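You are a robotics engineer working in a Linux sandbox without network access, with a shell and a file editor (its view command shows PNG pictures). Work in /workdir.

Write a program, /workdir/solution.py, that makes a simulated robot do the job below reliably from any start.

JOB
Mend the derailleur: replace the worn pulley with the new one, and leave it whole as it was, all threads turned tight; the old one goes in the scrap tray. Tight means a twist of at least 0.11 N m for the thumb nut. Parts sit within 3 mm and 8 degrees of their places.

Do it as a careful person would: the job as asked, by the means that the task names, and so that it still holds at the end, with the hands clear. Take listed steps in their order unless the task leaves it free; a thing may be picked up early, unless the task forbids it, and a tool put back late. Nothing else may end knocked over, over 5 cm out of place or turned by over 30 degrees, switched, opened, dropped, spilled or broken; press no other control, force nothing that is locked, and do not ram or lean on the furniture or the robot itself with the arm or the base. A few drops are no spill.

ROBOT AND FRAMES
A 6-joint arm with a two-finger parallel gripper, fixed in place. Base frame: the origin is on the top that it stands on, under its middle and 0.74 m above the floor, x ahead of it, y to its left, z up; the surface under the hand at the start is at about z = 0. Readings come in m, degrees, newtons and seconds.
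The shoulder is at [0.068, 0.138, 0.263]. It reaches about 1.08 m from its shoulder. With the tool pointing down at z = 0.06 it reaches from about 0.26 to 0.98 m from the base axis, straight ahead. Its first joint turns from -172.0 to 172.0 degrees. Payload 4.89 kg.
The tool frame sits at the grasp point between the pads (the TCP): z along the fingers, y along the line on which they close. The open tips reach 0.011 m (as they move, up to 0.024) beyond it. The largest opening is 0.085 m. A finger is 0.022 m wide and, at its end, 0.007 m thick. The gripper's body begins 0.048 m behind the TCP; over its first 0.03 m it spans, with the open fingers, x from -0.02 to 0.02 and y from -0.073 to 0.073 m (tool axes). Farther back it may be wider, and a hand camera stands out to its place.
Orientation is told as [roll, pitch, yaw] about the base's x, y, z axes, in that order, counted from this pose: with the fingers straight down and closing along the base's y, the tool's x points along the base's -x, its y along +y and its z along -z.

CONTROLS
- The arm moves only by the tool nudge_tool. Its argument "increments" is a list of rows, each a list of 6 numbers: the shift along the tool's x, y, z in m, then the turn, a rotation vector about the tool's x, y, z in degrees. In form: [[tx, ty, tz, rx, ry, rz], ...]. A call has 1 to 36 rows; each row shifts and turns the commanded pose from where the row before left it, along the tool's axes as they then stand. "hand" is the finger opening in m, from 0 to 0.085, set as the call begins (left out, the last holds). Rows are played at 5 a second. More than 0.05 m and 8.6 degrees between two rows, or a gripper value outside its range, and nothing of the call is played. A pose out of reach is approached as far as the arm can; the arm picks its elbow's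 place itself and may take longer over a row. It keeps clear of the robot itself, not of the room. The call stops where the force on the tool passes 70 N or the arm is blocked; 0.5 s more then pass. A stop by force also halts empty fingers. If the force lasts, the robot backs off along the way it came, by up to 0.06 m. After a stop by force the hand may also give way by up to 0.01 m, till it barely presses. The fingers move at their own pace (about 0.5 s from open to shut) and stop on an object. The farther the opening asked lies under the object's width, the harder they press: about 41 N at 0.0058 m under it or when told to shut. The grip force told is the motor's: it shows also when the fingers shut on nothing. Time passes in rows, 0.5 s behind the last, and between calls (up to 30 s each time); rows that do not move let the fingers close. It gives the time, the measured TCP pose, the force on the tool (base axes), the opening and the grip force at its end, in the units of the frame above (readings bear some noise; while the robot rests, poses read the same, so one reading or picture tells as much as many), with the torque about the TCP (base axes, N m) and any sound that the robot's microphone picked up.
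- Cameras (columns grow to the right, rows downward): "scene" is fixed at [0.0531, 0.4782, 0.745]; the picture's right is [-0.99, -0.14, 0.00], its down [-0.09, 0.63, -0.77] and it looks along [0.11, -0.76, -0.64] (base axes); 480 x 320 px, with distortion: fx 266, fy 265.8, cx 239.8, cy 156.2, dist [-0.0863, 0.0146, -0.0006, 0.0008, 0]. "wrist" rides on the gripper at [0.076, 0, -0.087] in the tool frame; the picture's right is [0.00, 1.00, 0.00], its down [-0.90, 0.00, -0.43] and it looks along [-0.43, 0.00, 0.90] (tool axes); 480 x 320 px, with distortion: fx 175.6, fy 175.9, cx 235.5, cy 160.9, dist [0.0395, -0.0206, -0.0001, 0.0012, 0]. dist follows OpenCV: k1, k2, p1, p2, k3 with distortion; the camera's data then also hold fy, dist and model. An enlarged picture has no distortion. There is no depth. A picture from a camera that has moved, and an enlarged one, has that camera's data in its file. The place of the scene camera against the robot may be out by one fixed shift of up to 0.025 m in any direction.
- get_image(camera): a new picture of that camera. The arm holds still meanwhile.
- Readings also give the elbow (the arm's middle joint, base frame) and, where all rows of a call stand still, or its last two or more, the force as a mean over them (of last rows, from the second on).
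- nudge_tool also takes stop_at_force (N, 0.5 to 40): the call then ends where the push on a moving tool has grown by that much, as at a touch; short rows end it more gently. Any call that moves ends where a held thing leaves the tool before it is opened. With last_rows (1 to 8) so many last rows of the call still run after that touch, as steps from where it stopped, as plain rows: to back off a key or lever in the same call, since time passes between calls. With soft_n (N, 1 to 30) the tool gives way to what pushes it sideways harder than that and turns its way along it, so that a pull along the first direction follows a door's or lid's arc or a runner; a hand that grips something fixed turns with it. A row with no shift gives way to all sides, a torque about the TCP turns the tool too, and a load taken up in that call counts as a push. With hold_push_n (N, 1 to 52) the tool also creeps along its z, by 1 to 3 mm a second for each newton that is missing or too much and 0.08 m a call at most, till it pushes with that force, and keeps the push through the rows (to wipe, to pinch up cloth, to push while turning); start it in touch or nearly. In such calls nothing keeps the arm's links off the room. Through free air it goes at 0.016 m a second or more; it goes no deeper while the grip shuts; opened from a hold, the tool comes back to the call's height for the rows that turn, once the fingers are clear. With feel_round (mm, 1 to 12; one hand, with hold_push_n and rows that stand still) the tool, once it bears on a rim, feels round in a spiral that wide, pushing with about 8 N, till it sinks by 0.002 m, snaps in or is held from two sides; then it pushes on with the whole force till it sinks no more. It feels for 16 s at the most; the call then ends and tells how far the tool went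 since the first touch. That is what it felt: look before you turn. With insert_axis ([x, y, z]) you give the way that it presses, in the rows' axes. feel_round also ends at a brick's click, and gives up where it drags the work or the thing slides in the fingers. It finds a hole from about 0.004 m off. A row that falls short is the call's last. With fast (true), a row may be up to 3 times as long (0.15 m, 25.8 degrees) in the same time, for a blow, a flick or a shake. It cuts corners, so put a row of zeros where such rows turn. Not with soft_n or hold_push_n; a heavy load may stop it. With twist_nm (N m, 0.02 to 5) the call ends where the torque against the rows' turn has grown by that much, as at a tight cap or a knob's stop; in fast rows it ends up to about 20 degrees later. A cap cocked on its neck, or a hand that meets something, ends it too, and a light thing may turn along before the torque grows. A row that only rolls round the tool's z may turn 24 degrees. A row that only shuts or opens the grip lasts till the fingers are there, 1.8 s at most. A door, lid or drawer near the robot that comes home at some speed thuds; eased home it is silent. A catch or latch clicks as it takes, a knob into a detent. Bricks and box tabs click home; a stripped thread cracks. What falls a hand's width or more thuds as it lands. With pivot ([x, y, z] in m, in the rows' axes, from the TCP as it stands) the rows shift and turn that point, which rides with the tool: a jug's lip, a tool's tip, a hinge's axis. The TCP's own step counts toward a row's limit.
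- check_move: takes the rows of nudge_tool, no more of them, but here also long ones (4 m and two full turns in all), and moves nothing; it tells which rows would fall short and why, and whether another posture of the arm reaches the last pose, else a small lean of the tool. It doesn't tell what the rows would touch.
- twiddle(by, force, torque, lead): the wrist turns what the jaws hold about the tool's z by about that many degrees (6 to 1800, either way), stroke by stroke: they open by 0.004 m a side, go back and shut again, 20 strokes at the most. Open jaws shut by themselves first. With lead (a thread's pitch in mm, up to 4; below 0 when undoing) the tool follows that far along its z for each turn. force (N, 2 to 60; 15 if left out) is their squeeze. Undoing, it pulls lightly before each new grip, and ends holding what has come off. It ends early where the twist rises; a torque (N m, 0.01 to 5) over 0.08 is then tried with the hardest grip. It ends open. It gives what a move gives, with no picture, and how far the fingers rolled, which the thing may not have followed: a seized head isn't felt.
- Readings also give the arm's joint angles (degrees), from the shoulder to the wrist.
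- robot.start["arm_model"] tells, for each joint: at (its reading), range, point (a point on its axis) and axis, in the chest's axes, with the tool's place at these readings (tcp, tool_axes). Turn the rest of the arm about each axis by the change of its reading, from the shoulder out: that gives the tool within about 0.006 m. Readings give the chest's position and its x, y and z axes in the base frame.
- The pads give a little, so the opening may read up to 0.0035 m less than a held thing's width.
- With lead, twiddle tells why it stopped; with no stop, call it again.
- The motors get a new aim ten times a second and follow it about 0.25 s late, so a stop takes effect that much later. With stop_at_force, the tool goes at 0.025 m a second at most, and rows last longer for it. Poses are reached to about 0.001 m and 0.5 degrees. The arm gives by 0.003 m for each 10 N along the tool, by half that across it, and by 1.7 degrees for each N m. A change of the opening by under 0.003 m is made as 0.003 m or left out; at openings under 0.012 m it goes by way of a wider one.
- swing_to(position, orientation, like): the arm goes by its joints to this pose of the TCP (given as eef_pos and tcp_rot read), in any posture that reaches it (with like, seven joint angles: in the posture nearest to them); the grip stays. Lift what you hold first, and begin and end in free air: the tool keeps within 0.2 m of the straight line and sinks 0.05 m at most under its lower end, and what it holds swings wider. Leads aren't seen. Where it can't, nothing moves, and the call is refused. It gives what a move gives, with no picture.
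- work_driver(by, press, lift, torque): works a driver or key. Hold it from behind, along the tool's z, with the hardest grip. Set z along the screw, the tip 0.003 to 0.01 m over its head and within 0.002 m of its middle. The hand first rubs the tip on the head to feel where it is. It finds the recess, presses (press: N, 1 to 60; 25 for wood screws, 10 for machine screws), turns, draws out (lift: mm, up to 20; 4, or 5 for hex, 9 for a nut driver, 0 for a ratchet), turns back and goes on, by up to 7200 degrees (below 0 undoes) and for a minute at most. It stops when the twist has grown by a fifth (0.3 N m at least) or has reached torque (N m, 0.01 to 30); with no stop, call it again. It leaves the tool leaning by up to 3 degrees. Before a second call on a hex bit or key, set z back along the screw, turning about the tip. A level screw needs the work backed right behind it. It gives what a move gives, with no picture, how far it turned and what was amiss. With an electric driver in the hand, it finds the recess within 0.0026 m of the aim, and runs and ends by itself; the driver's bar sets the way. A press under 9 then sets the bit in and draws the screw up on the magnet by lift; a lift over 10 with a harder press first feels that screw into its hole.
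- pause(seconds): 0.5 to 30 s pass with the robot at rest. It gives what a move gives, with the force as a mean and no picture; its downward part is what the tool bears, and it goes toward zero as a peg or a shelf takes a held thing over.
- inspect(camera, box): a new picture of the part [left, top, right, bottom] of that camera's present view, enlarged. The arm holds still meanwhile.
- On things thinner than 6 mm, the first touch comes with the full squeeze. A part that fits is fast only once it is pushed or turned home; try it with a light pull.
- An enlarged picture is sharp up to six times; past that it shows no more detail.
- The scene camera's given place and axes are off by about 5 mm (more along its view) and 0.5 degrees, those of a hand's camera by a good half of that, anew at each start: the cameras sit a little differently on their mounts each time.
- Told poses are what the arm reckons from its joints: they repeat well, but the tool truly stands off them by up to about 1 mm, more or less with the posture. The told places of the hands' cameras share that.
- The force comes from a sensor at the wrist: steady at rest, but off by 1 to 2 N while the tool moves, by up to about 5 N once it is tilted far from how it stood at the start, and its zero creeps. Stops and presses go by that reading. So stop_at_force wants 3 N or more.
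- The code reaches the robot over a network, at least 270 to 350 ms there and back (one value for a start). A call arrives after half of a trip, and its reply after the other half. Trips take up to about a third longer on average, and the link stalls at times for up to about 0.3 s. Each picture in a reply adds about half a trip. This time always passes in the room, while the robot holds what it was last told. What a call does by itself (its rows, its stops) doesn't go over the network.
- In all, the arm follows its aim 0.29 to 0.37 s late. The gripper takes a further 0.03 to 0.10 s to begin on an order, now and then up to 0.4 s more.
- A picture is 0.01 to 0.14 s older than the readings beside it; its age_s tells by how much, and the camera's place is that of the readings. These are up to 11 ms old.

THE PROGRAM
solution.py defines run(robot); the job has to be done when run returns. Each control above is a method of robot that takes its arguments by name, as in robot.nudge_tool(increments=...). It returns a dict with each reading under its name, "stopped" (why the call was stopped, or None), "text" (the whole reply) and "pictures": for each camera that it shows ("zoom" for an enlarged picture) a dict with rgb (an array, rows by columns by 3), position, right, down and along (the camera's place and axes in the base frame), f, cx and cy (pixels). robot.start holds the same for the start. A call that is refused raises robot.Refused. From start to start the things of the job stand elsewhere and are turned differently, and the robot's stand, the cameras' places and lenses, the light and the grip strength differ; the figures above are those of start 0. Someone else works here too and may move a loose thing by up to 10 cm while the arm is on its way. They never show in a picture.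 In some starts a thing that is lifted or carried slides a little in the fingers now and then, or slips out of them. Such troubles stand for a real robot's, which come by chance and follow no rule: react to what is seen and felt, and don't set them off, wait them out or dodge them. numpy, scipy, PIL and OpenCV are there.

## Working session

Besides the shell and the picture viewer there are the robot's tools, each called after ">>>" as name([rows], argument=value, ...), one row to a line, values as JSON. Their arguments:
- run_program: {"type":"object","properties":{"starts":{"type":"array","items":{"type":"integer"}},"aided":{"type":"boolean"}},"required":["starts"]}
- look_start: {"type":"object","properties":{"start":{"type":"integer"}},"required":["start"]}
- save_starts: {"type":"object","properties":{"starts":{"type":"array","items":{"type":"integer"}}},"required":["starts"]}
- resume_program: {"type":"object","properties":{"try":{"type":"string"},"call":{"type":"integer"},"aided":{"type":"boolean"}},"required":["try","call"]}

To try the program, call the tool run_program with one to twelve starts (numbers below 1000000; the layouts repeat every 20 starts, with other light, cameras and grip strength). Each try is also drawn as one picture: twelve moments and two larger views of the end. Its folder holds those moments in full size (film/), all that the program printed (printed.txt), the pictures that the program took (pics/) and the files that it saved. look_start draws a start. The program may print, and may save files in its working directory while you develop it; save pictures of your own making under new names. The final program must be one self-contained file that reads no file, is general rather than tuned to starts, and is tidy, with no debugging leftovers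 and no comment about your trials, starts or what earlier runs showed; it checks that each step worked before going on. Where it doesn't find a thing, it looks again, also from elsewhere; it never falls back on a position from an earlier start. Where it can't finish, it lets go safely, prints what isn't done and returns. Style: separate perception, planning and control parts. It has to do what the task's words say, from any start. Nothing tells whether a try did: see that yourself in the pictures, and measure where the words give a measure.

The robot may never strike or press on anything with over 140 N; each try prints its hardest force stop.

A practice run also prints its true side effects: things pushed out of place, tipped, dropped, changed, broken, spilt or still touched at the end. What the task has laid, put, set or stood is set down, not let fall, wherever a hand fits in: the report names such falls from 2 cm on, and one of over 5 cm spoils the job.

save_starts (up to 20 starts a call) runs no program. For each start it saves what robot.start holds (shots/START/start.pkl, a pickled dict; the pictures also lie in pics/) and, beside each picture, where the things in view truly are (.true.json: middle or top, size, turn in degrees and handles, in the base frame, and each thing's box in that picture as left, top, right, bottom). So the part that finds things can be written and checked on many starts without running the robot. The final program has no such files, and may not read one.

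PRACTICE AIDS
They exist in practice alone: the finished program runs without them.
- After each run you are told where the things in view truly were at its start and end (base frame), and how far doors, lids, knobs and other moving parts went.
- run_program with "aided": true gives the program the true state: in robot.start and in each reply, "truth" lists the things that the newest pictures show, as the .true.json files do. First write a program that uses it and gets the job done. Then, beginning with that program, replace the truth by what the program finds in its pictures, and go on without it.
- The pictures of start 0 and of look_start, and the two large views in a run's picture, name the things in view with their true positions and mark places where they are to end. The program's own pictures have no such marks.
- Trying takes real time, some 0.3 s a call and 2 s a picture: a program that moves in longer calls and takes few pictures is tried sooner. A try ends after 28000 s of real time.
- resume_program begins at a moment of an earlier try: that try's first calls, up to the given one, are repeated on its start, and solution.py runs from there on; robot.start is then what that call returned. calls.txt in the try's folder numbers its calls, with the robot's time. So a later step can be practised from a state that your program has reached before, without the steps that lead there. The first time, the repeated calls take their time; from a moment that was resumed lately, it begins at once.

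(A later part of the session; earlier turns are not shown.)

```bash
cd /workdir && cat src/c_view.py src/d_fit.py src/e_search.py
```

```text
# ======================================================================================
# Perception
# ======================================================================================

class View:
    """One picture, its camera's geometry and, for the wrist camera, the hand that shows in it."""

    def __init__(self, picture, tool=None, opening=0.0, mount=None, white=1.0):
        self.rgb = (np.asarray(picture['rgb']) / white).astype(np.float32)
        self.camera = Pose(np.array(picture['position'], float),
                           np.array([picture[k] for k in ('right', 'down', 'along')], float).T)
        self.focal = np.array([picture['f'], picture.get('fy') or picture['f']], float)
        self.middle = np.array([picture['cx'], picture['cy']], float)
        lens = picture.get('dist')
        self.lens = np.zeros(5) if lens is None else np.array(lens, float)
        self.tool, self.opening = tool, opening
        if mount is not None:
            self.camera = remounted(self.camera, tool, mount)

    def project(self, points):
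        """Pixels of points, and whether each falls inside the picture."""
        local = self.camera.inward(points)
        depth = np.maximum(local[..., 2], 1e-3)
        x, y = local[..., 0] / depth, local[..., 1] / depth
        r2 = np.minimum(x * x + y * y, 3.0)
        k1, k2, p1, p2, k3 = self.lens[:5]
        gain = 1 + r2 * (k1 + r2 * (k2 + r2 * k3))
        pixels = np.stack([x * gain + 2 * p1 * x * y + p2 * (r2 + 2 * x * x),
                           y * gain + 2 * p2 * x * y + p1 * (r2 + 2 * y * y)], -1)
        pixels = pixels * self.focal + self.middle
        last = np.array(self.rgb.shape[1::-1]) - 2
        return pixels, (r2 < 3.0) & np.all((pixels >= 1) & (pixels <= last), -1)

    def shows(self, points):
        """Whether each point is in the picture and not behind the hand."""
        seen = self.project(points)[1]
        if self.tool is None:
            return seen
        start = self.tool.inward(self.camera.place)
        ray = self.tool.inward(points) - start
        ray = np.where(np.abs(ray) < 1e-9, 1e-9, ray)
        for low, high in hand_boxes(self.opening):
            a, b = (low - start) / ray, (high - start) / ray
            enter, leave = np.minimum(a, b).max(-1), np.maximum(a, b).min(-1)
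            seen &= ~((enter < leave) & (enter < 1) & (leave > 0))
        return seen

    def colours(self, pixels, blur=0.0):
        image = cv2.GaussianBlur(self.rgb, (0, 0), blur) if blur else self.rgb
        return cv2.remap(image, pixels.astype(np.float32), None, cv2.INTER_LINEAR,
                         borderMode=cv2.BORDER_REPLICATE)

    def pixel_size(self, point):
        return float(self.camera.inward(point)[2] / self.focal[0])

    def from_above(self, grid, z):
        """The picture redrawn on a level grid at height z, and the cells that it shows."""
        points = grid.points(z)
        shrink = grid.step / max(self.pixel_size(at_height(grid.centre, z)), 1e-5)
        return self.colours(self.project(points)[0], np.clip(0.4 * shrink, 0.5, 3)), self.shows(points)


def remounted(camera, tool, mount):
    """The camera's pose after a shift (m) and a turn (rad) on its mount, both in tool axes."""
    turn = Rotation.from_rotvec(tool.axes @ mount[3:]).as_matrix()
    return Pose(camera.place + tool.axes @ mount[:3], turn @ camera.axes)


class Grid:
    """A square of level cells; the first index runs along x, the second along y."""

    def __init__(self, centre, half, step):
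        self.centre, self.step, self.half = np.array(centre[:2], float), step, int(round(half / step))

    def points(self, z=0.0):
        ticks = np.arange(-self.half, self.half + 1) * self.step
        x, y = np.meshgrid(ticks + self.centre[0], ticks + self.centre[1], indexing='ij')
        return np.stack([x, y, np.full_like(x, z)], -1)

    def place(self, cell, z):
        return at_height(self.centre + (np.asarray(cell) - self.half) * self.step, z)

    def cells(self, points):
        return (np.asarray(points)[..., :2] - self.centre) / self.step + self.half

    def read(self, values, points):
        cells = np.clip(np.round(self.cells(points)), 0, 2 * self.half).astype(int)
        return values[cells[..., 0], cells[..., 1]]


@dataclass
class Fit:
    pose: Pose
    support: float      # share of the outline in view that has an edge under it
    seen: float         # share of the outline that is in view


def outline_in_view(outline, pose, view):
    """The outline's edges that show in this view, as points in the thing's frame."""
    eye = pose.inward(view.camera.place)
    near, far = outline.levels.T[::1 if eye[2] > 0 else -1]
    facing = outline.solid & (np.sum(outline.normals * (eye[:2] - outline.points), 1) > 0)
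    return np.column_stack([outline.points, np.where(facing, far, near)])


def nearest_edges(outline, pose, view, image, reach):
    """Looks across each outline point for its edge: gives the points, the directions looked
    along, the edges' pixels and their heights in grey levels (zero where none is in view)."""
    own = outline_in_view(outline, pose, view)
    points = pose.outward(own)
    pixels = view.project(points)[0]
    run = np.column_stack([-outline.normals[:, 1], outline.normals[:, 0], np.zeros(len(own))])
    along = view.project(pose.outward(own + 1e-4 * run))[0] - pixels
    along /= np.linalg.norm(along, axis=1, keepdims=True) + 1e-12
    across = np.stack([-along[:, 1], along[:, 0]], 1)

    span = max(reach / view.pixel_size(pose.place), 2.5)
    steps = np.arange(-np.ceil(span) - 2, np.ceil(span) + 3)
    lines = pixels[:, None] + steps[None, :, None] * across[:, None]
    colours = cv2.remap(image, lines.astype(np.float32), None, cv2.INTER_LINEAR,
                        borderMode=cv2.BORDER_REPLICATE)
    profile = np.einsum('nsc,nc->ns', colours, outline.weights)
    fall = profile[:, :-2] - profile[:, 2:]
    fall = np.where(outline.one_way[:, None], fall, np.abs(fall))
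    before, here, after = fall[:, :-2], fall[:, 1:-1], fall[:, 2:]
    peaks = np.where((here >= before) & (here > after), np.maximum(here, 0), 0)
    best = np.argmax(np.sqrt(peaks) * np.exp(-(steps[2:-2] / span) ** 2), 1)
    pick = np.arange(len(own)), best
    bend = np.minimum(before[pick] - 2 * here[pick] + after[pick], -1e-6)
    offset = steps[2:-2][best] + np.clip(0.5 * (before[pick] - after[pick]) / bend, -0.5, 0.5)
    shown = view.shows(points)
    return own, across, pixels + offset[:, None] * across, np.where(shown, peaks[pick], 0), shown


def fit_outline(outline, views, guess, slack, reach, axes=np.eye(3)):
    """Moves an outline from the guess onto the edges in the views.

    slack tells how far the guess may be off (three shifts and three turns about the given axes),
    and reach how far from the outline edges are looked for at first."""
    slack = np.concatenate([slack[:3], np.radians(slack[3:])])
    images = [cv2.GaussianBlur(view.rgb, (0, 0), 1.0) for view in views]

    def moved(change):
        change = change * slack
        turn = Rotation.from_rotvec(axes @ change[3:]).as_matrix()
        return Pose(guess.place + axes @ change[:3], turn @ guess.axes)

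    def misses(change, found):
        pose = moved(change)
        return np.concatenate([np.sum((view.project(pose.outward(own))[0] - edge) * across, 1)
                               * view.pixel_size(guess.place)
                               for view, (own, across, edge, _, _) in zip(views, found)])

    fine = np.concatenate([np.full(len(outline.points), max(0.00015, 0.6 * view.pixel_size(guess.place)))
                           for view in views])
    change = np.zeros(6)
    for span in np.geomspace(reach, 0.0006, 7):
        found = [nearest_edges(outline, moved(change), view, image, span)
                 for view, image in zip(views, images)]
        height = np.concatenate([f[3] for f in found])
        miss = misses(change, found)
        slope = np.stack([(misses(change + 1e-3 * unit, found) - miss) / 1e-3 for unit in np.eye(6)], 1)
        trust = np.clip((height - 1.0) / 5.0, 0, 1) * 0.15 / fine ** 2
        step = np.zeros(6)
        for _ in range(5):
            weight = trust / (1 + ((miss + slope @ step) / np.maximum(fine, span / 4)) ** 2) ** 2
            step = np.linalg.solve(slope.T @ (slope * weight[:, None]) + np.eye(6),
                                   -slope.T @ (weight * miss) - change)
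        change = change + step
    shown = np.concatenate([f[4] for f in found])
    held = (np.abs(misses(change, found)) < 2 * fine) & (height > 2.0)
    return Fit(moved(change), held.sum() / max(shown.sum(), 1), shown.mean())


def best_fit(outline, views, guesses, slack, reach, axes=np.eye(3)):
    return max((fit_outline(outline, views, guess, slack, reach, axes) for guess in guesses),
               key=lambda fit: fit.support * np.sqrt(fit.seen))


def tints(colours):
    """How much redder and how much bluer than green each colour is, as log ratios."""
    logs = np.log(colours + 5.0)
    return logs[..., 0] - logs[..., 1], logs[..., 2] - logs[..., 1]


def has_colour(colours, name):
    """Which of the colours, balanced so that the bench is grey, belong to a material."""
    red, blue = tints(colours)
    return {'brass': (blue < -0.23) & (red > 0.0) & (red < -0.62 * blue),
            'red': (red > 0.42) & (blue > -0.45 * red),
            'rust': (red > 0.11) & (red < 0.36) & (blue < -0.06) & (blue > -0.34),
            'green': (red < -0.055) & (blue < 0.0),
            'steel': (np.abs(red) < 0.12) & (np.abs(blue - 0.05) < 0.12)}[name]


def bench_white(view, grid):
    """The bench's colour cast in this camera: the commonest of the greyish colours."""
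    colours, shown = view.from_above(grid, 0.0)
    logs = np.log(colours[shown & (colours.min(-1) > 45) & (colours.max(-1) < 235)] + 5.0)
    casts, cast = logs - logs.mean(1, keepdims=True), np.array([0.0, 0.03, -0.03])
    for width in np.geomspace(0.08, 0.025, 8):
        near = np.exp(-np.sum((casts - cast) ** 2, 1) / width ** 2)
        cast = (near @ casts + cast) / (near.sum() + 1)
    return np.exp(cast)


def disc(radius, grid):
    size = 2 * int(round(radius / grid.step)) + 1
    return cv2.getStructuringElement(cv2.MORPH_ELLIPSE, (size, size))


def opened(mask, radius, grid):
    """The mask without what is narrower than a disc of this radius."""
    return cv2.morphologyEx(mask.astype(np.uint8), cv2.MORPH_OPEN, disc(radius, grid)) > 0


def bare_bench(view, grid):
    """The cells that this view shows as bare bench: its largest stretch of even grey."""
    colours, shown = view.from_above(grid, 0.0)
    red, blue = tints(cv2.GaussianBlur(colours, (0, 0), 0.004 / grid.step))
    light = np.log(cv2.GaussianBlur(colours.mean(-1), (0, 0), 0.002 / grid.step) + 10)
    even = np.hypot(*np.gradient(light)) / grid.step < 14
    grey = shown & even & (np.abs(red) < 0.04) & (np.abs(blue) < 0.045) & (colours.max(-1) < 245)
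    marks, _ = ndimage.label(~grey, np.ones((3, 3)))
    grey |= np.bincount(marks.ravel())[marks] * grid.step ** 2 < 0.00025
    stretches, count = ndimage.label(opened(grey, 0.008, grid))
    if not count:
        return np.zeros_like(grey)
    return stretches == 1 + np.argmax(np.bincount(stretches.ravel())[1:])


def correlate(values, grid, points, weights):
    """For each cell, the weighted sum of the values at the points laid out round that cell."""
    cells = np.round(points / grid.step).astype(int)
    half = np.abs(cells).max()
    kernel = np.zeros((2 * half + 1,) * 2, np.float32)
    np.add.at(kernel, tuple((cells + half).T), weights)
    return cv2.filter2D(values.astype(np.float32), -1, kernel, borderType=cv2.BORDER_CONSTANT)


def best_places(scores, yaws, grid, z, least, spacing):
    """The peaks of a stack of score maps, best first, as pairs of score and pose."""
    top = cv2.GaussianBlur(np.max(scores, 0), (0, 0), 0.6)
    found = []
    while top.max() >= least and len(found) < 8:
        cell = np.unravel_index(np.argmax(top), top.shape)
        yaw = yaws[int(np.argmax([score[cell] for score in scores]))]
        found.append((float(top[cell]), Pose.level(grid.place(cell, z), yaw)))
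        cv2.circle(top, (int(cell[1]), int(cell[0])), int(spacing / grid.step), -1.0, -1)
    return found


def match_patch(view, grid, z, colour, inside, outside, yaws, least):
    """Places where the inside points have the colour and the outside points do not."""
    colours, shown = view.from_above(grid, z)
    mask = has_colour(colours, colour) & shown
    points = np.vstack([inside, outside])
    weights = np.repeat([1 / len(inside), -1 / len(outside)], [len(inside), len(outside)])
    scores = [correlate(mask, grid, points @ turned('z', yaw)[:2, :2].T, weights) for yaw in yaws]
    return best_places(scores, yaws, grid, z, least, np.abs(inside).max() * 1.5)


def edge_flow(view, grid, z):
    """The direction of the edge in each cell, as a complex number of twice its angle and up to unit size."""
    colours, shown = view.from_above(grid, z)
    logs = cv2.GaussianBlur(np.log(colours + 20.0), (0, 0), 0.7)
    flow = 0j
    for channel in (logs.mean(-1), 3 * (logs[..., 2] - logs[..., 1])):
        along_x, along_y = np.gradient(channel)
        flow = flow + (along_x + 1j * along_y) ** 2
    return flow / (np.abs(flow) + 0.015 ** 2) * ndimage.binary_erosion(shown)


def match_edges(view, grid, z, outline, least):
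    """Places where the picture has edges that run as the outline does."""
    yaws = np.arange(0, 180, 4.0)
    scores = np.zeros((len(yaws), 2 * grid.half + 1, 2 * grid.half + 1), np.float32)
    for level in np.unique(outline.levels[:, 0]):
        flow, piece = edge_flow(view, grid, z + level), outline.only(outline.levels[:, 0] == level)
        for score, yaw in zip(scores, yaws):
            points = piece.points @ turned('z', yaw)[:2, :2].T
            runs = ((piece.normals @ (1, 1j)) * np.exp(1j * np.radians(yaw))) ** 2 / len(outline.points)
            score += correlate(flow.real, grid, points, runs.real) + correlate(flow.imag, grid, points, runs.imag)
    return best_places(scores, yaws, grid, z, least, 0.03)


def colour_share(view, points, colour):
    """The share of the points in view that have this colour."""
    shown = view.shows(points)
    matches = has_colour(view.colours(view.project(points[None])[0], 1.0)[0], colour)
    return float((matches & shown).sum() / max(shown.sum(), 1))


def derailleur_sightings(view):
    """Likely frames of the derailleur, best first: a green stand with two brass knobs on it."""
    length, width = STAND_SIZE
    inside = np.vstack([oblong_loop(length - less, width - less, 0.004, 100) for less in (0.008, 0.02)])
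    outside = np.vstack([oblong_loop(length + more, width + more, 0.004, 100) for more in (0.016, 0.04)])
    patch = Grid((0, 0), 0.016, 0.002).points(NUT_SEAT).reshape(-1, 3)
    found = []
    for score, stand in match_patch(view, Grid((0, 0), 0.95, 0.005), STAND_TOP, 'green',
                                    inside, outside, np.arange(0, 180, 7.5), 0.22):
        for yaw in (stand.yaw, stand.yaw - 180):
            frame = Pose.level(at_height(stand.place, 0) - turned('z', yaw) @ STAND_MIDDLE, yaw)
            brass = [colour_share(view, frame.outward(stud) + patch, 'brass') for stud in STUDS]
            found.append((score + min(min(brass), 0.25) + min(max(brass), 0.25), frame))
    return sorted(found, key=lambda item: -item[0])


def part_sightings(kind, view, centre, half, z):
    """Rough poses of whatever looks like such a part, taken to lie at height z."""
    grid = Grid(centre, half, max(0.001, half / 170))
    if not kind.round:
        return [pose for _, pose in match_edges(view, grid, z, kind.outline, 0.5)]
    inside = np.vstack([kind.skin * share for share in (0.8, 1.0, 1.2)])
    outside = round_loop(0.85 * kind.width, 48)
    return [pose for _, pose in match_patch(view, grid, z, kind.colour, inside, outside, [0.0], 0.35)]


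def tray_sightings(view, centre, half):
    """Poses of what looks like the scrap tray, with the red word or the old pulley in its middle."""
    middle = Grid((0, 0), 0.02, 0.002).points(TRAY_FLOOR).reshape(-1, 3)
    found = []
    for _, pose in match_edges(view, Grid(centre, half, 0.002), 0.0, TRAY, 0.45):
        red, _ = tints(view.colours(view.project(pose.outward(middle)[None])[0]))
        if np.mean(red > 0.08) > 0.03:
            found.append(pose)
    return found


def see_tray(view, guess):
    fit = fit_outline(TRAY, [view], guess, (0.005, 0.005, 0.001, 0.5, 0.5, 5), 0.005)
    return fit.pose if fit.support > 0.45 and fit.seen > 0.25 else None


def tray_is_at(view, tray):
    """Whether a close view shows the tray's rim where it is thought to be."""
    rim = TRAY.only(TRAY.levels[:, 0] == TRAY_RIM)
    fit = fit_outline(rim, [view], tray, (0.003, 0.003, 0.001, 0.5, 0.5, 3), 0.004)
    return fit.support > 0.55 and apart(fit.pose.place, tray.place) < 0.006


def phases(kind, pose):
    """The pose, turned by steps so that teeth or flutes fall near their places in one of them."""
    count = int(kind.period // 8) if kind.round else 1
    return [Pose(pose.place, pose.axes @ turned('z', kind.period * k / count)) for k in range(count)]


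def looks_like(kind, fit, view, support):
    face = kind.outline.levels[0, 0 if fit.pose.inward(view.camera.place)[2] > 0 else 1]
    return (fit.support > support and fit.seen > 0.4
            and colour_share(view, fit.pose.outward(raised(kind.skin, face)), kind.colour) > 0.6)


def see_part(kind, view, guess, reach=0.003):
    """The pose of a part that lies about as guessed, or None."""
    fit = best_fit(kind.outline, [view], phases(kind, guess), (0.004, 0.004, 0.006, 6, 6, 8), reach)
    return fit.pose if looks_like(kind, fit, view, 0.7) else None


def see_fallen_part(kind, view, rough):
    """The pose of a part on the line of sight through a rough pose, at any height and tilt, or None."""
    sight = (view.camera.place - rough.place) / (view.camera.place[2] - rough.place[2])
    tilts = [np.eye(3)] + [Rotation.from_rotvec(tilt * heading(yaw), degrees=True).as_matrix()
                           for tilt in ((25, 55, 90, 125) if kind is NUT else (20, 40))
                           for yaw in range(0, 360, 45)]
    if kind is NUT:
        tilts.append(turned('x', 180))
    guesses = [Pose(rough.place + sight * (z - rough.place[2]), tilt @ rough.axes)
               for z in (0.008, 0.03, 0.052) for tilt in tilts]
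    fits = [fit_outline(kind.outline, [view], guess, (0.006, 0.006, 0.012, 15, 15, 15), 0.005) for guess in guesses]
    fits.sort(key=lambda fit: -fit.support)
    guesses = [pose for fit in fits[:6] for pose in phases(kind, fit.pose)]
    fit = best_fit(kind.outline, [view], guesses, (0.004, 0.004, 0.008, 10, 10, 10), 0.002)
    return fit.pose if looks_like(kind, fit, view, 0.6) else None


def see_held_part(kind, view, hold):
    """The pose in the tool frame of a part that may have slid or swung between the pads, or None."""
    slack = (0.003, 0.001, 0.003, 2, 8, 8)
    guesses = phases(kind, hold.carried_by(view.tool))
    fit = best_fit(kind.outline, [view], guesses, slack, 0.003, view.tool.axes)
    if fit.support < 0.75:
        guesses += [pose for slide in (0.0, 0.004) for swing in (-40, -20, -8, 0, 8, 20, 40)
                    for pose in phases(kind, Pose(hold.place + (0, 0, slide),
                                                  turned('y', swing) @ hold.axes).carried_by(view.tool))]
        fit = best_fit(kind.outline, [view], guesses, slack, 0.004, view.tool.axes)
    return fit.pose.relative_to(view.tool) if looks_like(kind, fit, view, 0.55) else None


def solve_mount(sights, frame):
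    """The camera's error on its mount and the derailleur's frame, from sights of the two nuts.

    A sight holds the stud's number, the tool's pose, the camera's told pose, and where the nut
    is in the camera's own axes."""
    def misses(unknown):
        mount, moved = unknown[:6], Pose.level(at_height(unknown[6:8], 0), unknown[8])
        errors = [remounted(camera, tool, mount).inward(moved.outward(STUDS[stud] + NUT_SEAT * UP)) - seen
                  for stud, tool, camera, seen in sights]
        return np.concatenate([np.ravel(errors) / 0.0004, mount[:3] / 0.003, mount[3:] / 0.005])

    start = np.concatenate([np.zeros(6), frame.place[:2], [frame.yaw]])
    best = least_squares(misses, start, loss='soft_l1', x_scale=[0.001] * 8 + [1.0]).x
    return best[:6], Pose.level(at_height(best[6:8], 0), best[8])


def rustiness(view, stud):
    """How much of the pulley on a stud has the colour of rust."""
    return colour_share(view, at_height(stud, 0) + raised(round_loop(0.0185, 48), PULLEY_SEAT + 0.002), 'rust')
```

```bash
cd /workdir && cat dev/build.py dev/suffix.py dev/calls.py dev/brief.py; ls runs | tail -40; ls dev
```

```text
import glob,sys
src=''.join(open(f).read() for f in sorted(glob.glob('/workdir/src/[a-z]_*.py')))
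if 'final' not in sys.argv:
    src+=open('/workdir/dev/suffix.py').read()
    for f in sys.argv[1:]: src+=open(f).read()
compile(src,'solution.py','exec');open('/workdir/solution.py','w').write(src);print(src.count('\n'),'lines')


# ---- DEV ----
import pickle as _pk, traceback as _tb, time as _time
_LOG=[]
class _Rec:
    def __init__(s,r): s._r=r;s.start=r.start;s.Refused=r.Refused;_LOG.append(('start',{},r.start))
    def __getattr__(s,n):
        def f(**k):
            rep=getattr(s._r,n)(**k);_LOG.append((n,k,{a:b for a,b in rep.items() if a not in('text','chest axes','elbow')}));return rep
        return f
def _fmt(x):
    if isinstance(x,Pose): return 'P%s y%.1f t%.1f'%(np.round(x.place*1e3,1).tolist(),x.yaw,x.tilt)
    if isinstance(x,Stance): return 'S%s y%.1f p%.0f'%(np.round(x.place*1e3,1).tolist(),x.yaw,x.pitch)
    if isinstance(x,Berth): return 'B(%.0f..%.0f p%.0f)'%(x.low,x.high,x.pitch)
    if isinstance(x,Part): return x.name[4:]
    if isinstance(x,np.ndarray): return str(np.round(x*1e3,1).tolist())
    if isinstance(x,(list,tuple)): return '['+', '.join(_fmt(y) for y in x[:4])+']'
    if isinstance(x,(float,np.floating)): return '%.4g'%x
    if callable(x): return x.__name__
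    return '' if isinstance(x,View) else str(x)
_TXT=[];_D=[0];_STATES={}
def _state(j):
    if j.site is None: return None
    P=lambda p:None if p is None else (p.place.copy(),p.axes.copy())
    return dict(frame=P(j.site.frame),grid=j.site.grid.centre,studs=j.site.studs.copy(),known=np.packbits(j.site.known>0),tray=P(j.site.tray),parts=[(P(p.pose),p.stud) for p in j.site.parts],
        mount=j.eye.mount.copy(),white=j.eye.white.copy(),aim=P(j.arm.aim),yaw=j.arm.yaw,on_tool=P(j.eye.on_tool))
def _wrap(name):
    f=getattr(Job,name)
    def g(s,*a,**k):
        i=len(_TXT);_TXT.append('%s#%d t%.0f %s(%s)'%(' '*_D[0],len(_LOG),s.arm.reading['time_s'],name,', '.join(_fmt(x) for x in a)));_D[0]+=1
        try:
            r=f(s,*a,**k);_TXT[i]+=' -> '+_fmt(r)
            if name=='see_hold': _TXT[i]+=' hold %s world %s F%s w%.4f g%s'%(np.round(s.hold.place*1e3,1).tolist(),_fmt(s.hold.carried_by(s.arm.tool)),s.arm.force.tolist(),s.arm.opening,s.arm.reading['gripper_force'])
            if name=='measure_derailleur': _TXT[i]+=' mount %s %s'%(_fmt(s.eye.mount),_fmt(s.site.frame))
            if name in('survey','find_tray'): _TXT[i]+=' tray '+_fmt(s.site.tray)
            if name=='tighten': _TXT[i]+=' T%s'%[e[2]['wrist_torque'][2] for e in _LOG[-4:] if 'wrist_torque' in e[2]]
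            if _D[0]==1: _STATES[len(_LOG)-1]=_state(s)
            return r
        except BaseException as e: _TXT[i]+=' !! %r'%e;raise
        finally: _D[0]-=1
    setattr(Job,name,g)
for _n in [n for n in vars(Job) if not n.startswith('_') and n not in('body','terrain','above','steps','rise','can_reach','berth','mounting_stance','locate','loosen','lookouts','overlook','travel','choose_grasp','release')]: _wrap(_n)
_run=run
def run(robot):
    t=_time.process_time()
    try: _run(HOOK(_Rec(robot)))
    except BaseException: _TXT.append(_tb.format_exc());print(_tb.format_exc()[-250:])
    finally:
        _TXT.append('cpu %.0f s'%(_time.process_time()-t));_pk.dump(_LOG,open('log.pkl','wb'));_pk.dump(_STATES,open('states.pkl','wb'));open('steps.txt','w').write('\n'.join(_TXT)+'\n')
def HOOK(r): return r
import sys,pickle,numpy as np
L=pickle.load(open('/workdir/runs/%s/log.pkl'%sys.argv[1],'rb'))
a,b=int(sys.argv[2]),int(sys.argv[3])
for i in range(a,min(b,len(L))):
    n,k,r=L[i]
    if n in('check_move',): continue
    if n!='nudge_tool': print(i,n,str(k)[:60]);continue
    rows=np.array(k['increments'])
    print(i,'t%.0f'%r['time_s'],'n%d'%len(rows),np.round(rows.sum(0)*[1e3,1e3,1e3,1,1,1],1).tolist(),{x:round(y,4) for x,y in k.items() if x!='increments'},'p',np.round(np.array(r['eef_pos'])*1e3,1).tolist(),'y',r['tcp_rot'][2],'F',r['wrist_force'],'T',r['wrist_torque'],'w',r['width'],'g',r['gripper_force'],(r['stopped'] or '')[:40],[ (x,r[x]) for x in r if 'sound' in x or 'heard' in x] or '')
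import sys,glob,re
# prints the lines of a trace that tell of anything out of the usual
for pat in sys.argv[1:]:
  for d in sorted(glob.glob('/workdir/runs/'+pat)):
    try: L=open(d+'/steps.txt').read().split('\n')
    except Exception: continue
    out=[]
    for l in L:
        s=l.strip()
        odd='!!' in s or '-> False' in s or ' search(' in s or (' spot(' in s and s.endswith('None')) or 'Error' in s
        m=re.search(r'see_hold\(\) -> True hold \[(.*?), (.*?), (.*?)\] world .* t([\d.]+) F',s)
        if m and (abs(float(m[1]))>1.5 or float(m[4])>2.5 or not(16<float(m[3])<24.5)): odd=True
        m=re.search(r'spot\(.*?P\[(.*?), (.*?), .*-> P\[(.*?), (.*?), .* t([\d.]+)$',s)
        if m and (abs(float(m[1])-float(m[3]))+abs(float(m[2])-float(m[4]))>14 or float(m[5])>3): odd=True
        if odd: out.append('   '+l[:190])
    print(d.split('/')[-1],[l for l in L if 'withdraw' in l][-1:],L[-2]);print('\n'.join(out[:14])) if out else None
002_start9
003_start9
004_start9
005_start9
006_start9
007_start9
008_start9
009_start9
010_start9
011_start101
011_start107
011_start112
011_start113
011_start116
012_start13
013_start200
013_start201
013_start202
014_start203
014_start204
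014_start205
014_start206
014_start207
014_start208
014_start209
014_start210
014_start211
014_start212
014_start213
014_start218
015_start204
016_start207
017_start214
017_start215
017_start216
017_start217
017_start219
017_start224
018_start235
018_start244
aided.py
aided_copy.py
base.py
brief.py
build.py
calls.py
events.py
lib.py
logm.py
mont.py
mounts.pkl
rect.py
shape.py
suffix.py
tri.py
```

```bash
cd /workdir && grep -n -E "wind_on|tighten|insert\(" runs/018_start244/steps.txt runs/018_start235/steps.txt | cut -c1-200; tail -3 runs/018_start244/steps.txt; cat runs/018_start244/printed.txt | head; ls runs/018_start244
```

```text
runs/018_start244/steps.txt:70:  #311 t635 insert(new pulley, [354.6, -141.2, 38.0], 0.2295, 0) -> True
runs/018_start244/steps.txt:89:  #355 t693 insert(cage plate, [320.4, -141.1, 49.0], -0.2779, 0) -> True
runs/018_start244/steps.txt:100:  #377 t723 insert(second thumb nut, [286.3, -141.1, 52.0], 16.23, 3) -> True
runs/018_start244/steps.txt:102:  #382 t730 wind_on(B(-28..16 p3)) -> None
runs/018_start244/steps.txt:103:   #482 t1004 tighten(B(-28..16 p3), -0.0026) -> False T[0.13, 0.07, 0.01, -0.01]
runs/018_start244/steps.txt:104:   #497 t1026 tighten(B(-28..16 p3), -0.002549) -> False T[0.1, 0.06, 0.02, 0.01]
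runs/018_start244/steps.txt:105:   #516 t1055 tighten(B(-28..16 p3), -0.0025) -> True T[0.16, 0.15, 0.12, 0.07]
runs/018_start244/steps.txt:115:  #571 t1124 insert(first thumb nut, [354.6, -141.2, 52.0], 28.23, 0) -> True
runs/018_start244/steps.txt:117:  #577 t1131 wind_on(B(-28..28 p0)) -> None
runs/018_start244/steps.txt:118:   #655 t1310 tighten(B(-28..28 p0), 0.005641) -> False T[0.11, 0.08, 0.0, -0.01]
runs/018_start244/steps.txt:119:   #678 t1341 tighten(B(-28..28 p0), 0.00575) -> True T[0.24, 0.18, 0.16, 0.15]
runs/018_start235/steps.txt:69:  #296 t516 insert(new pulley, [469.5, -455.5, 38.0], -44.58, 0) -> True
runs/018_start235/steps.txt:88:  #338 t573 insert(cage plate, [445.6, -431.5, 49.0], -45.45, 0) -> True
runs/018_start235/steps.txt:99:  #361 t604 insert(second thumb nut, [421.6, -407.4, 52.0], -16.58, 0) -> True
runs/018_start235/steps.txt:101:  #365 t609 wind_on(B(-73..-17 p0)) -> None
runs/018_start235/steps.txt:102:   #443 t777 tighten(B(-73..-17 p0), -0.001538) -> True T[0.21, 0.18, 0.17, 0.13]
runs/018_start235/steps.txt:112:  #471 t812 insert(first thumb nut, [469.5, -455.5, 52.0], -16.58, 0) -> True
runs/018_start235/steps.txt:114:  #474 t816 wind_on(B(-73..-17 p0)) -> None
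runs/018_start235/steps.txt:115:   #552 t985 tighten(B(-73..-17 p0), -0.004359) -> True T[0.2, 0.17, 0.15, 0.15]
 #688 t1354 spot(worn pulley, P[580.8, -135.6, 9.0] y0.9 t0.0) -> P[580.7, -136.0, 9.0] y0.9 t0.0
#689 t1354 withdraw() -> None
cpu 17 s
the cage plate: it slipped out of the fingers
The derailleur is mended.
calls.txt
film
film.png
log.pkl
pics
printed.txt
solution.py
states.pkl
steps.txt
```

```bash
cd /workdir && python dev/calls.py 018_start244 470 535 | sed -E "s/\{'hand': ([0-9.]+)\}/h\1/" | cut -c1-190
```

```text
470 t972 n7 [0.1, -0.9, 0.0, -2.3, 0.0, 43.9] h0.018 p [287.1, -141.3, 73.3] y -27.6 F [-2.9, 1.3, 0.5] T [0.09, 0.03, 0.03] w 0.0215 g 18.5  
471 t975 n8 [0.1, 1.0, 0.1, 2.3, 0.0, -43.9] h0.029 p [287.4, -141.1, 73.9] y 16.3 F [0.0, -0.7, 0.9] T [0.07, -0.01, 0.0] w 0.0289 g 0.1  
472 t978 n7 [0.0, -0.8, 0.0, -2.3, 0.0, 43.9] h0.018 p [287.1, -141.3, 73.5] y -27.5 F [-3.6, 2.5, 2.0] T [0.11, 0.02, 0.02] w 0.0215 g 18.7  
473 t980 n8 [0.0, 0.8, 0.1, 2.3, 0.0, -43.9] h0.029 p [287.4, -141.3, 73.7] y 16.1 F [0.0, -0.5, 0.7] T [0.06, 0.0, 0.01] w 0.0289 g 0.1  
474 t983 n7 [0.0, -0.9, 0.0, -2.3, 0.0, 43.9] h0.018 p [287.0, -141.2, 73.4] y -27.6 F [-2.5, 2.1, 0.4] T [0.1, 0.1, 0.02] w 0.0215 g 19.1  
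475 t986 n8 [0.1, 0.8, 0.1, 2.3, 0.0, -43.9] h0.029 p [287.4, -141.2, 73.8] y 16.3 F [0.2, -0.4, 0.7] T [0.04, 0.03, -0.01] w 0.0289 g 0.0  
476 t989 n7 [0.1, -0.9, 0.0, -2.3, 0.0, 43.9] h0.018 p [287.2, -141.3, 73.3] y -27.6 F [-2.9, 1.9, 1.7] T [0.09, 0.07, 0.03] w 0.0215 g 19.2  
477 t992 n8 [0.0, 0.9, 0.1, 2.3, 0.0, -43.9] h0.029 p [287.4, -141.3, 73.5] y 16.3 F [0.1, -0.9, 0.4] T [0.12, 0.0, 0.01] w 0.0289 g 0.0  
478 t995 n7 [0.1, -0.9, 0.0, -2.3, 0.0, 43.9] h0.018 p [287.6, -141.6, 73.1] y -27.5 F [-0.3, -0.3, 0.6] T [0.07, -0.08, 0.05] w 0.0215 g 18.7  
479 t998 n8 [0.0, 0.9, 0.1, 2.3, 0.0, -43.9] h0.029 p [288.0, -141.4, 74.3] y 16.5 F [0.2, -0.6, 0.6] T [0.06, 0.01, 0.0] w 0.0289 g 0.0  
480 t1001 n7 [0.1, -0.9, 0.0, -2.3, 0.0, 43.9] h0.018 p [287.5, -141.4, 74.2] y -27.4 F [-1.2, 2.8, 1.3] T [0.07, 0.09, 0.09] w 0.0215 g 19.3  
481 t1004 n8 [0.0, 0.9, 0.1, 2.3, 0.0, -43.9] h0.029 p [287.2, -141.1, 73.1] y 16.2 F [0.1, -1.0, 0.3] T [0.13, 0.01, 0.0] w 0.0289 g 0.0  
482 t1006 n2 [0.0, -0.1, 0.0, -0.2, 0.0, 5.0] h0.0136 p [287.7, -140.3, 72.8] y 11.4 F [-1.7, 2.8, 0.2] T [0.11, 0.04, 0.16] w 0.0215 g 31.2  
483 t1007 n1 [0.0, 0.0, 0.0, 0.0, 0.0, 0.0] {} p [287.7, -140.4, 72.8] y 11.3 F [-1.8, 3.0, 0.0] T [0.13, 0.04, 0.13] w 0.0215 g 31.8  
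484 t1008 n1 [0.0, 0.0, 0.0, 0.0, 0.0, 0.0] {} p [287.7, -140.4, 72.9] y 11.2 F [-1.0, 1.8, 0.2] T [0.1, 0.02, 0.09] w 0.0215 g 31.6  
485 t1010 n1 [0.0, 0.0, 0.0, 0.0, 0.0, 0.0] {} p [287.7, -140.4, 72.9] y 11.2 F [-1.9, 3.4, 0.2] T [0.12, 0.08, 0.07] w 0.0215 g 31.9  
486 t1011 n2 [0.0, -0.1, 0.0, -0.3, 0.0, 5.0] h0.0136 p [288.2, -140.4, 72.9] y 6.8 F [-1.6, 3.0, 0.6] T [0.08, 0.02, 0.16] w 0.0215 g 31.3  
487 t1012 n1 [0.0, 0.0, 0.0, 0.0, 0.0, 0.0] {} p [288.2, -140.5, 72.9] y 6.7 F [-2.0, 3.1, 0.5] T [0.2, 0.03, 0.13] w 0.0215 g 31.6  
488 t1013 n1 [0.0, 0.0, 0.0, 0.0, 0.0, 0.0] {} p [288.2, -140.5, 72.9] y 6.6 F [-1.3, 2.7, 0.5] T [0.21, 0.05, 0.06] w 0.0215 g 31.2  
489 t1015 n1 [0.0, 0.0, 0.0, 0.0, 0.0, 0.0] {} p [288.2, -140.5, 72.9] y 6.6 F [-1.9, 3.1, 1.3] T [0.26, 0.03, 0.04] w 0.0215 g 31.2  
490 t1016 n2 [0.0, -0.1, 0.0, -0.3, 0.0, 5.0] h0.0136 p [287.4, -140.6, 72.9] y 1.5 F [-0.2, 3.5, 0.8] T [0.12, -0.04, 0.13] w 0.0215 g 30.6  
491 t1017 n1 [0.0, 0.0, 0.0, 0.0, 0.0, 0.0] {} p [287.4, -140.6, 72.9] y 1.4 F [0.1, 3.1, 0.7] T [0.16, -0.03, 0.07] w 0.0215 g 30.5  
492 t1018 n1 [0.0, 0.0, 0.0, 0.0, 0.0, 0.0] {} p [287.4, -140.7, 72.9] y 1.3 F [0.0, 2.7, 0.8] T [0.26, -0.01, 0.01] w 0.0215 g 30.0  
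493 t1020 n1 [0.0, 0.0, 0.0, 0.0, 0.0, 0.0] {} p [287.4, -140.7, 73.0] y 1.2 F [-0.4, 3.8, 2.9] T [0.24, -0.01, -0.01] w 0.0215 g 30.1  
494 t1021 n3 [0.1, 0.3, 0.0, 0.8, 0.0, -15.0] h0.029 p [287.2, -141.2, 73.4] y 16.2 F [0.0, -0.9, 0.5] T [0.11, 0.01, 0.0] w 0.0296 g 0.1  
495 t1024 n7 [0.0, -0.8, 0.0, -2.3, 0.0, 43.9] h0.018 p [287.4, -141.7, 73.2] y -27.4 F [0.8, 2.6, 1.0] T [0.11, 0.03, 0.1] w 0.0215 g 18.5  
496 t1026 n8 [0.0, 0.8, 0.1, 2.3, 0.0, -43.9] h0.029 p [287.7, -141.4, 73.2] y 16.2 F [0.0, -0.6, 0.6] T [0.07, 0.0, 0.0] w 0.0289 g 0.1  
497 t1028 n2 [0.0, -0.1, 0.0, -0.2, 0.0, 5.0] h0.0136 p [287.8, -140.4, 72.7] y 11.8 F [-1.8, 3.2, 0.7] T [0.07, 0.01, 0.14] w 0.0215 g 31.7  
498 t1029 n1 [0.0, 0.0, 0.0, 0.0, 0.0, 0.0] {} p [287.8, -140.4, 72.7] y 11.7 F [-1.5, 2.3, 0.9] T [0.17, 0.04, 0.08] w 0.0215 g 31.9  
499 t1030 n1 [0.0, 0.0, 0.0, 0.0, 0.0, 0.0] {} p [287.8, -140.4, 72.7] y 11.6 F [-1.9, 2.8, 0.5] T [0.17, 0.01, 0.05] w 0.0215 g 31.2  
500 t1032 n1 [0.0, 0.0, 0.0, 0.0, 0.0, 0.0] {} p [287.8, -140.4, 72.7] y 11.6 F [-1.4, 2.6, 0.7] T [0.13, 0.03, 0.03] w 0.0215 g 31.6  
501 t1033 n2 [0.0, -0.1, 0.0, -0.3, 0.0, 5.0] h0.0136 p [286.9, -140.5, 73.0] y 6.6 F [-2.8, 2.5, 1.1] T [0.11, 0.08, 0.13] w 0.0215 g 31.9  
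502 t1034 n1 [0.0, 0.0, 0.0, 0.0, 0.0, 0.0] {} p [286.9, -140.5, 73.0] y 6.6 F [-3.4, 3.5, 1.9] T [0.14, 0.11, 0.08] w 0.0215 g 31.1  
503 t1035 n1 [0.0, 0.0, 0.0, 0.0, 0.0, 0.0] {} p [286.9, -140.5, 73.0] y 6.5 F [-2.5, 1.8, 0.4] T [0.26, 0.13, 0.05] w 0.0215 g 31.3  
504 t1036 n1 [0.0, 0.0, 0.0, 0.0, 0.0, 0.0] {} p [286.9, -140.5, 73.0] y 6.4 F [-2.6, 2.1, 0.5] T [0.24, 0.1, 0.02] w 0.0215 g 30.9  
505 t1038 n2 [0.0, -0.1, 0.0, -0.3, 0.0, 5.0] h0.0136 p [287.7, -140.8, 73.2] y 1.4 F [-1.5, 3.3, 0.4] T [0.15, 0.01, 0.13] w 0.0215 g 30.4  
506 t1039 n1 [0.0, 0.0, 0.0, 0.0, 0.0, 0.0] {} p [287.7, -140.8, 73.2] y 1.3 F [-2.0, 3.8, 1.1] T [0.15, 0.0, 0.12] w 0.0215 g 30.1  
507 t1040 n1 [0.0, 0.0, 0.0, 0.0, 0.0, 0.0] {} p [287.7, -140.9, 73.2] y 1.3 F [-1.3, 3.0, 0.5] T [0.15, 0.0, 0.12] w 0.0215 g 29.8  
508 t1042 n1 [0.0, 0.0, 0.0, 0.0, 0.0, 0.0] {} p [287.7, -140.9, 73.2] y 1.3 F [-1.5, 2.8, 1.0] T [0.21, -0.02, 0.11] w 0.0215 g 30.1  
509 t1043 n2 [0.0, -0.1, 0.0, -0.2, 0.0, 5.0] h0.0136 p [288.2, -140.9, 73.2] y -3.7 F [1.5, 3.5, 0.4] T [0.11, -0.09, 0.1] w 0.0215 g 30.7  
510 t1044 n1 [0.0, 0.0, 0.0, 0.0, 0.0, 0.0] {} p [288.2, -140.9, 73.2] y -3.8 F [1.8, 3.4, 0.2] T [0.07, -0.08, 0.06] w 0.0215 g 29.8  
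511 t1045 n1 [0.0, 0.0, 0.0, 0.0, 0.0, 0.0] {} p [288.2, -140.9, 73.2] y -3.9 F [2.2, 2.9, 0.5] T [0.12, -0.08, 0.02] w 0.0215 g 30.2  
512 t1046 n1 [0.0, 0.0, 0.0, 0.0, 0.0, 0.0] {} p [288.2, -140.9, 73.2] y -3.9 F [1.9, 2.7, 0.2] T [0.16, -0.09, 0.01] w 0.0215 g 30.6  
513 t1050 n5 [0.1, 0.4, 0.0, 1.0, 0.0, -20.0] h0.029 p [287.5, -141.2, 73.6] y 16.1 F [-0.1, -0.5, -0.1] T [0.05, -0.02, 0.0] w 0.0296 g 0.1  
514 t1053 n7 [0.0, -0.8, 0.0, -2.3, 0.0, 43.9] h0.018 p [287.5, -141.4, 73.1] y -27.6 F [-0.3, 0.9, 0.6] T [0.13, -0.03, 0.1] w 0.0215 g 18.1  
515 t1055 n8 [0.1, 0.8, 0.1, 2.3, 0.0, -43.9] h0.029 p [287.6, -141.1, 73.1] y 16.3 F [0.0, -0.9, 0.0] T [0.12, 0.01, 0.0] w 0.0289 g 0.1  
516 t1057 n2 [0.0, -0.1, 0.0, -0.2, 0.0, 5.0] h0.0136 p [287.5, -140.2, 73.2] y 11.6 F [-0.2, 3.5, 1.6] T [0.24, -0.05, 0.11] w 0.0215 g 31.1  
517 t1058 n1 [0.0, 0.0, 0.0, 0.0, 0.0, 0.0] {} p [287.5, -140.2, 73.2] y 11.5 F [-0.6, 4.0, 1.8] T [0.23, -0.07, 0.1] w 0.0215 g 31.6  
518 t1059 n1 [0.0, 0.0, 0.0, 0.0, 0.0, 0.0] {} p [287.4, -140.2, 73.2] y 11.5 F [0.2, 3.5, 0.9] T [0.16, -0.07, 0.1] w 0.0215 g 31.3  
519 t1060 n1 [0.0, 0.0, 0.0, 0.0, 0.0, 0.0] {} p [287.4, -140.2, 73.2] y 11.5 F [0.2, 3.1, 0.5] T [0.18, -0.09, 0.09] w 0.0215 g 31.6  
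520 t1062 n2 [0.0, -0.1, 0.0, -0.3, 0.0, 5.0] h0.0136 p [287.0, -140.4, 73.2] y 6.6 F [-2.7, 2.3, 0.4] T [0.16, -0.01, 0.14] w 0.0215 g 31.5  
521 t1063 n1 [0.0, 0.0, 0.0, 0.0, 0.0, 0.0] {} p [287.0, -140.4, 73.2] y 6.5 F [-3.0, 2.6, 0.3] T [0.18, 0.02, 0.09] w 0.0215 g 31.3  
522 t1064 n1 [0.0, 0.0, 0.0, 0.0, 0.0, 0.0] {} p [287.0, -140.4, 73.2] y 6.5 F [-2.0, 0.9, 0.4] T [0.13, 0.0, 0.09] w 0.0215 g 31.4  
523 t1065 n1 [0.0, 0.0, 0.0, 0.0, 0.0, 0.0] {} p [287.0, -140.4, 73.2] y 6.5 F [-2.4, 1.3, 0.3] T [0.15, 0.0, 0.08] w 0.0215 g 31.4  
524 t1067 n2 [0.0, -0.1, 0.0, -0.3, 0.0, 5.0] h0.0136 p [287.5, -140.5, 73.3] y 1.7 F [-1.2, 2.2, 0.4] T [0.1, -0.02, 0.19] w 0.0215 g 31.0  
525 t1068 n1 [0.0, 0.0, 0.0, 0.0, 0.0, 0.0] {} p [287.5, -140.5, 73.3] y 1.6 F [-1.3, 1.7, 0.2] T [0.14, -0.03, 0.12] w 0.0215 g 31.4  
526 t1069 n1 [0.0, 0.0, 0.0, 0.0, 0.0, 0.0] {} p [287.5, -140.6, 73.3] y 1.5 F [-1.8, 2.5, 0.1] T [0.21, -0.02, 0.08] w 0.0215 g 31.1  
527 t1070 n1 [0.0, 0.0, 0.0, 0.0, 0.0, 0.0] {} p [287.5, -140.6, 73.3] y 1.5 F [-1.4, 1.4, 0.3] T [0.23, -0.04, 0.08] w 0.0215 g 31.2  
528 t1072 n2 [0.0, -0.1, 0.0, -0.2, 0.0, 5.0] h0.0136 p [287.3, -140.6, 73.3] y -3.5 F [-3.0, 3.6, 0.8] T [0.09, 0.03, 0.1] w 0.0215 g 30.0  
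529 t1073 n1 [0.0, 0.0, 0.0, 0.0, 0.0, 0.0] {} p [287.3, -140.6, 73.3] y -3.6 F [-3.2, 3.8, 1.8] T [0.13, 0.05, 0.08] w 0.0215 g 30.6  
530 t1074 n1 [0.0, 0.0, 0.0, 0.0, 0.0, 0.0] {} p [287.3, -140.6, 73.3] y -3.6 F [-3.0, 3.7, 2.5] T [0.15, 0.04, 0.06] w 0.0215 g 30.1  
531 t1075 n1 [0.0, 0.0, 0.0, 0.0, 0.0, 0.0] {} p [287.3, -140.6, 73.3] y -3.6 F [-2.3, 2.5, 0.3] T [0.17, 0.04, 0.04] w 0.0215 g 30.0  
532 t1077 n2 [0.0, -0.1, 0.0, -0.3, 0.0, 5.0] h0.0136 p [288.0, -140.9, 72.9] y -8.4 F [1.2, 3.6, 1.2] T [0.16, -0.06, 0.13] w 0.0215 g 30.9  
533 t1078 n1 [0.0, 0.0, 0.0, 0.0, 0.0, 0.0] {} p [287.9, -141.0, 72.9] y -8.5 F [1.2, 2.9, 0.9] T [0.24, -0.07, 0.11] w 0.0215 g 31.0  
534 t1079 n1 [0.0, 0.0, 0.0, 0.0, 0.0, 0.0] {} p [287.9, -140.9, 72.9] y -8.5 F [0.6, 4.1, 3.0] T [0.23, -0.09, 0.09] w 0.0215 g 30.8  
```

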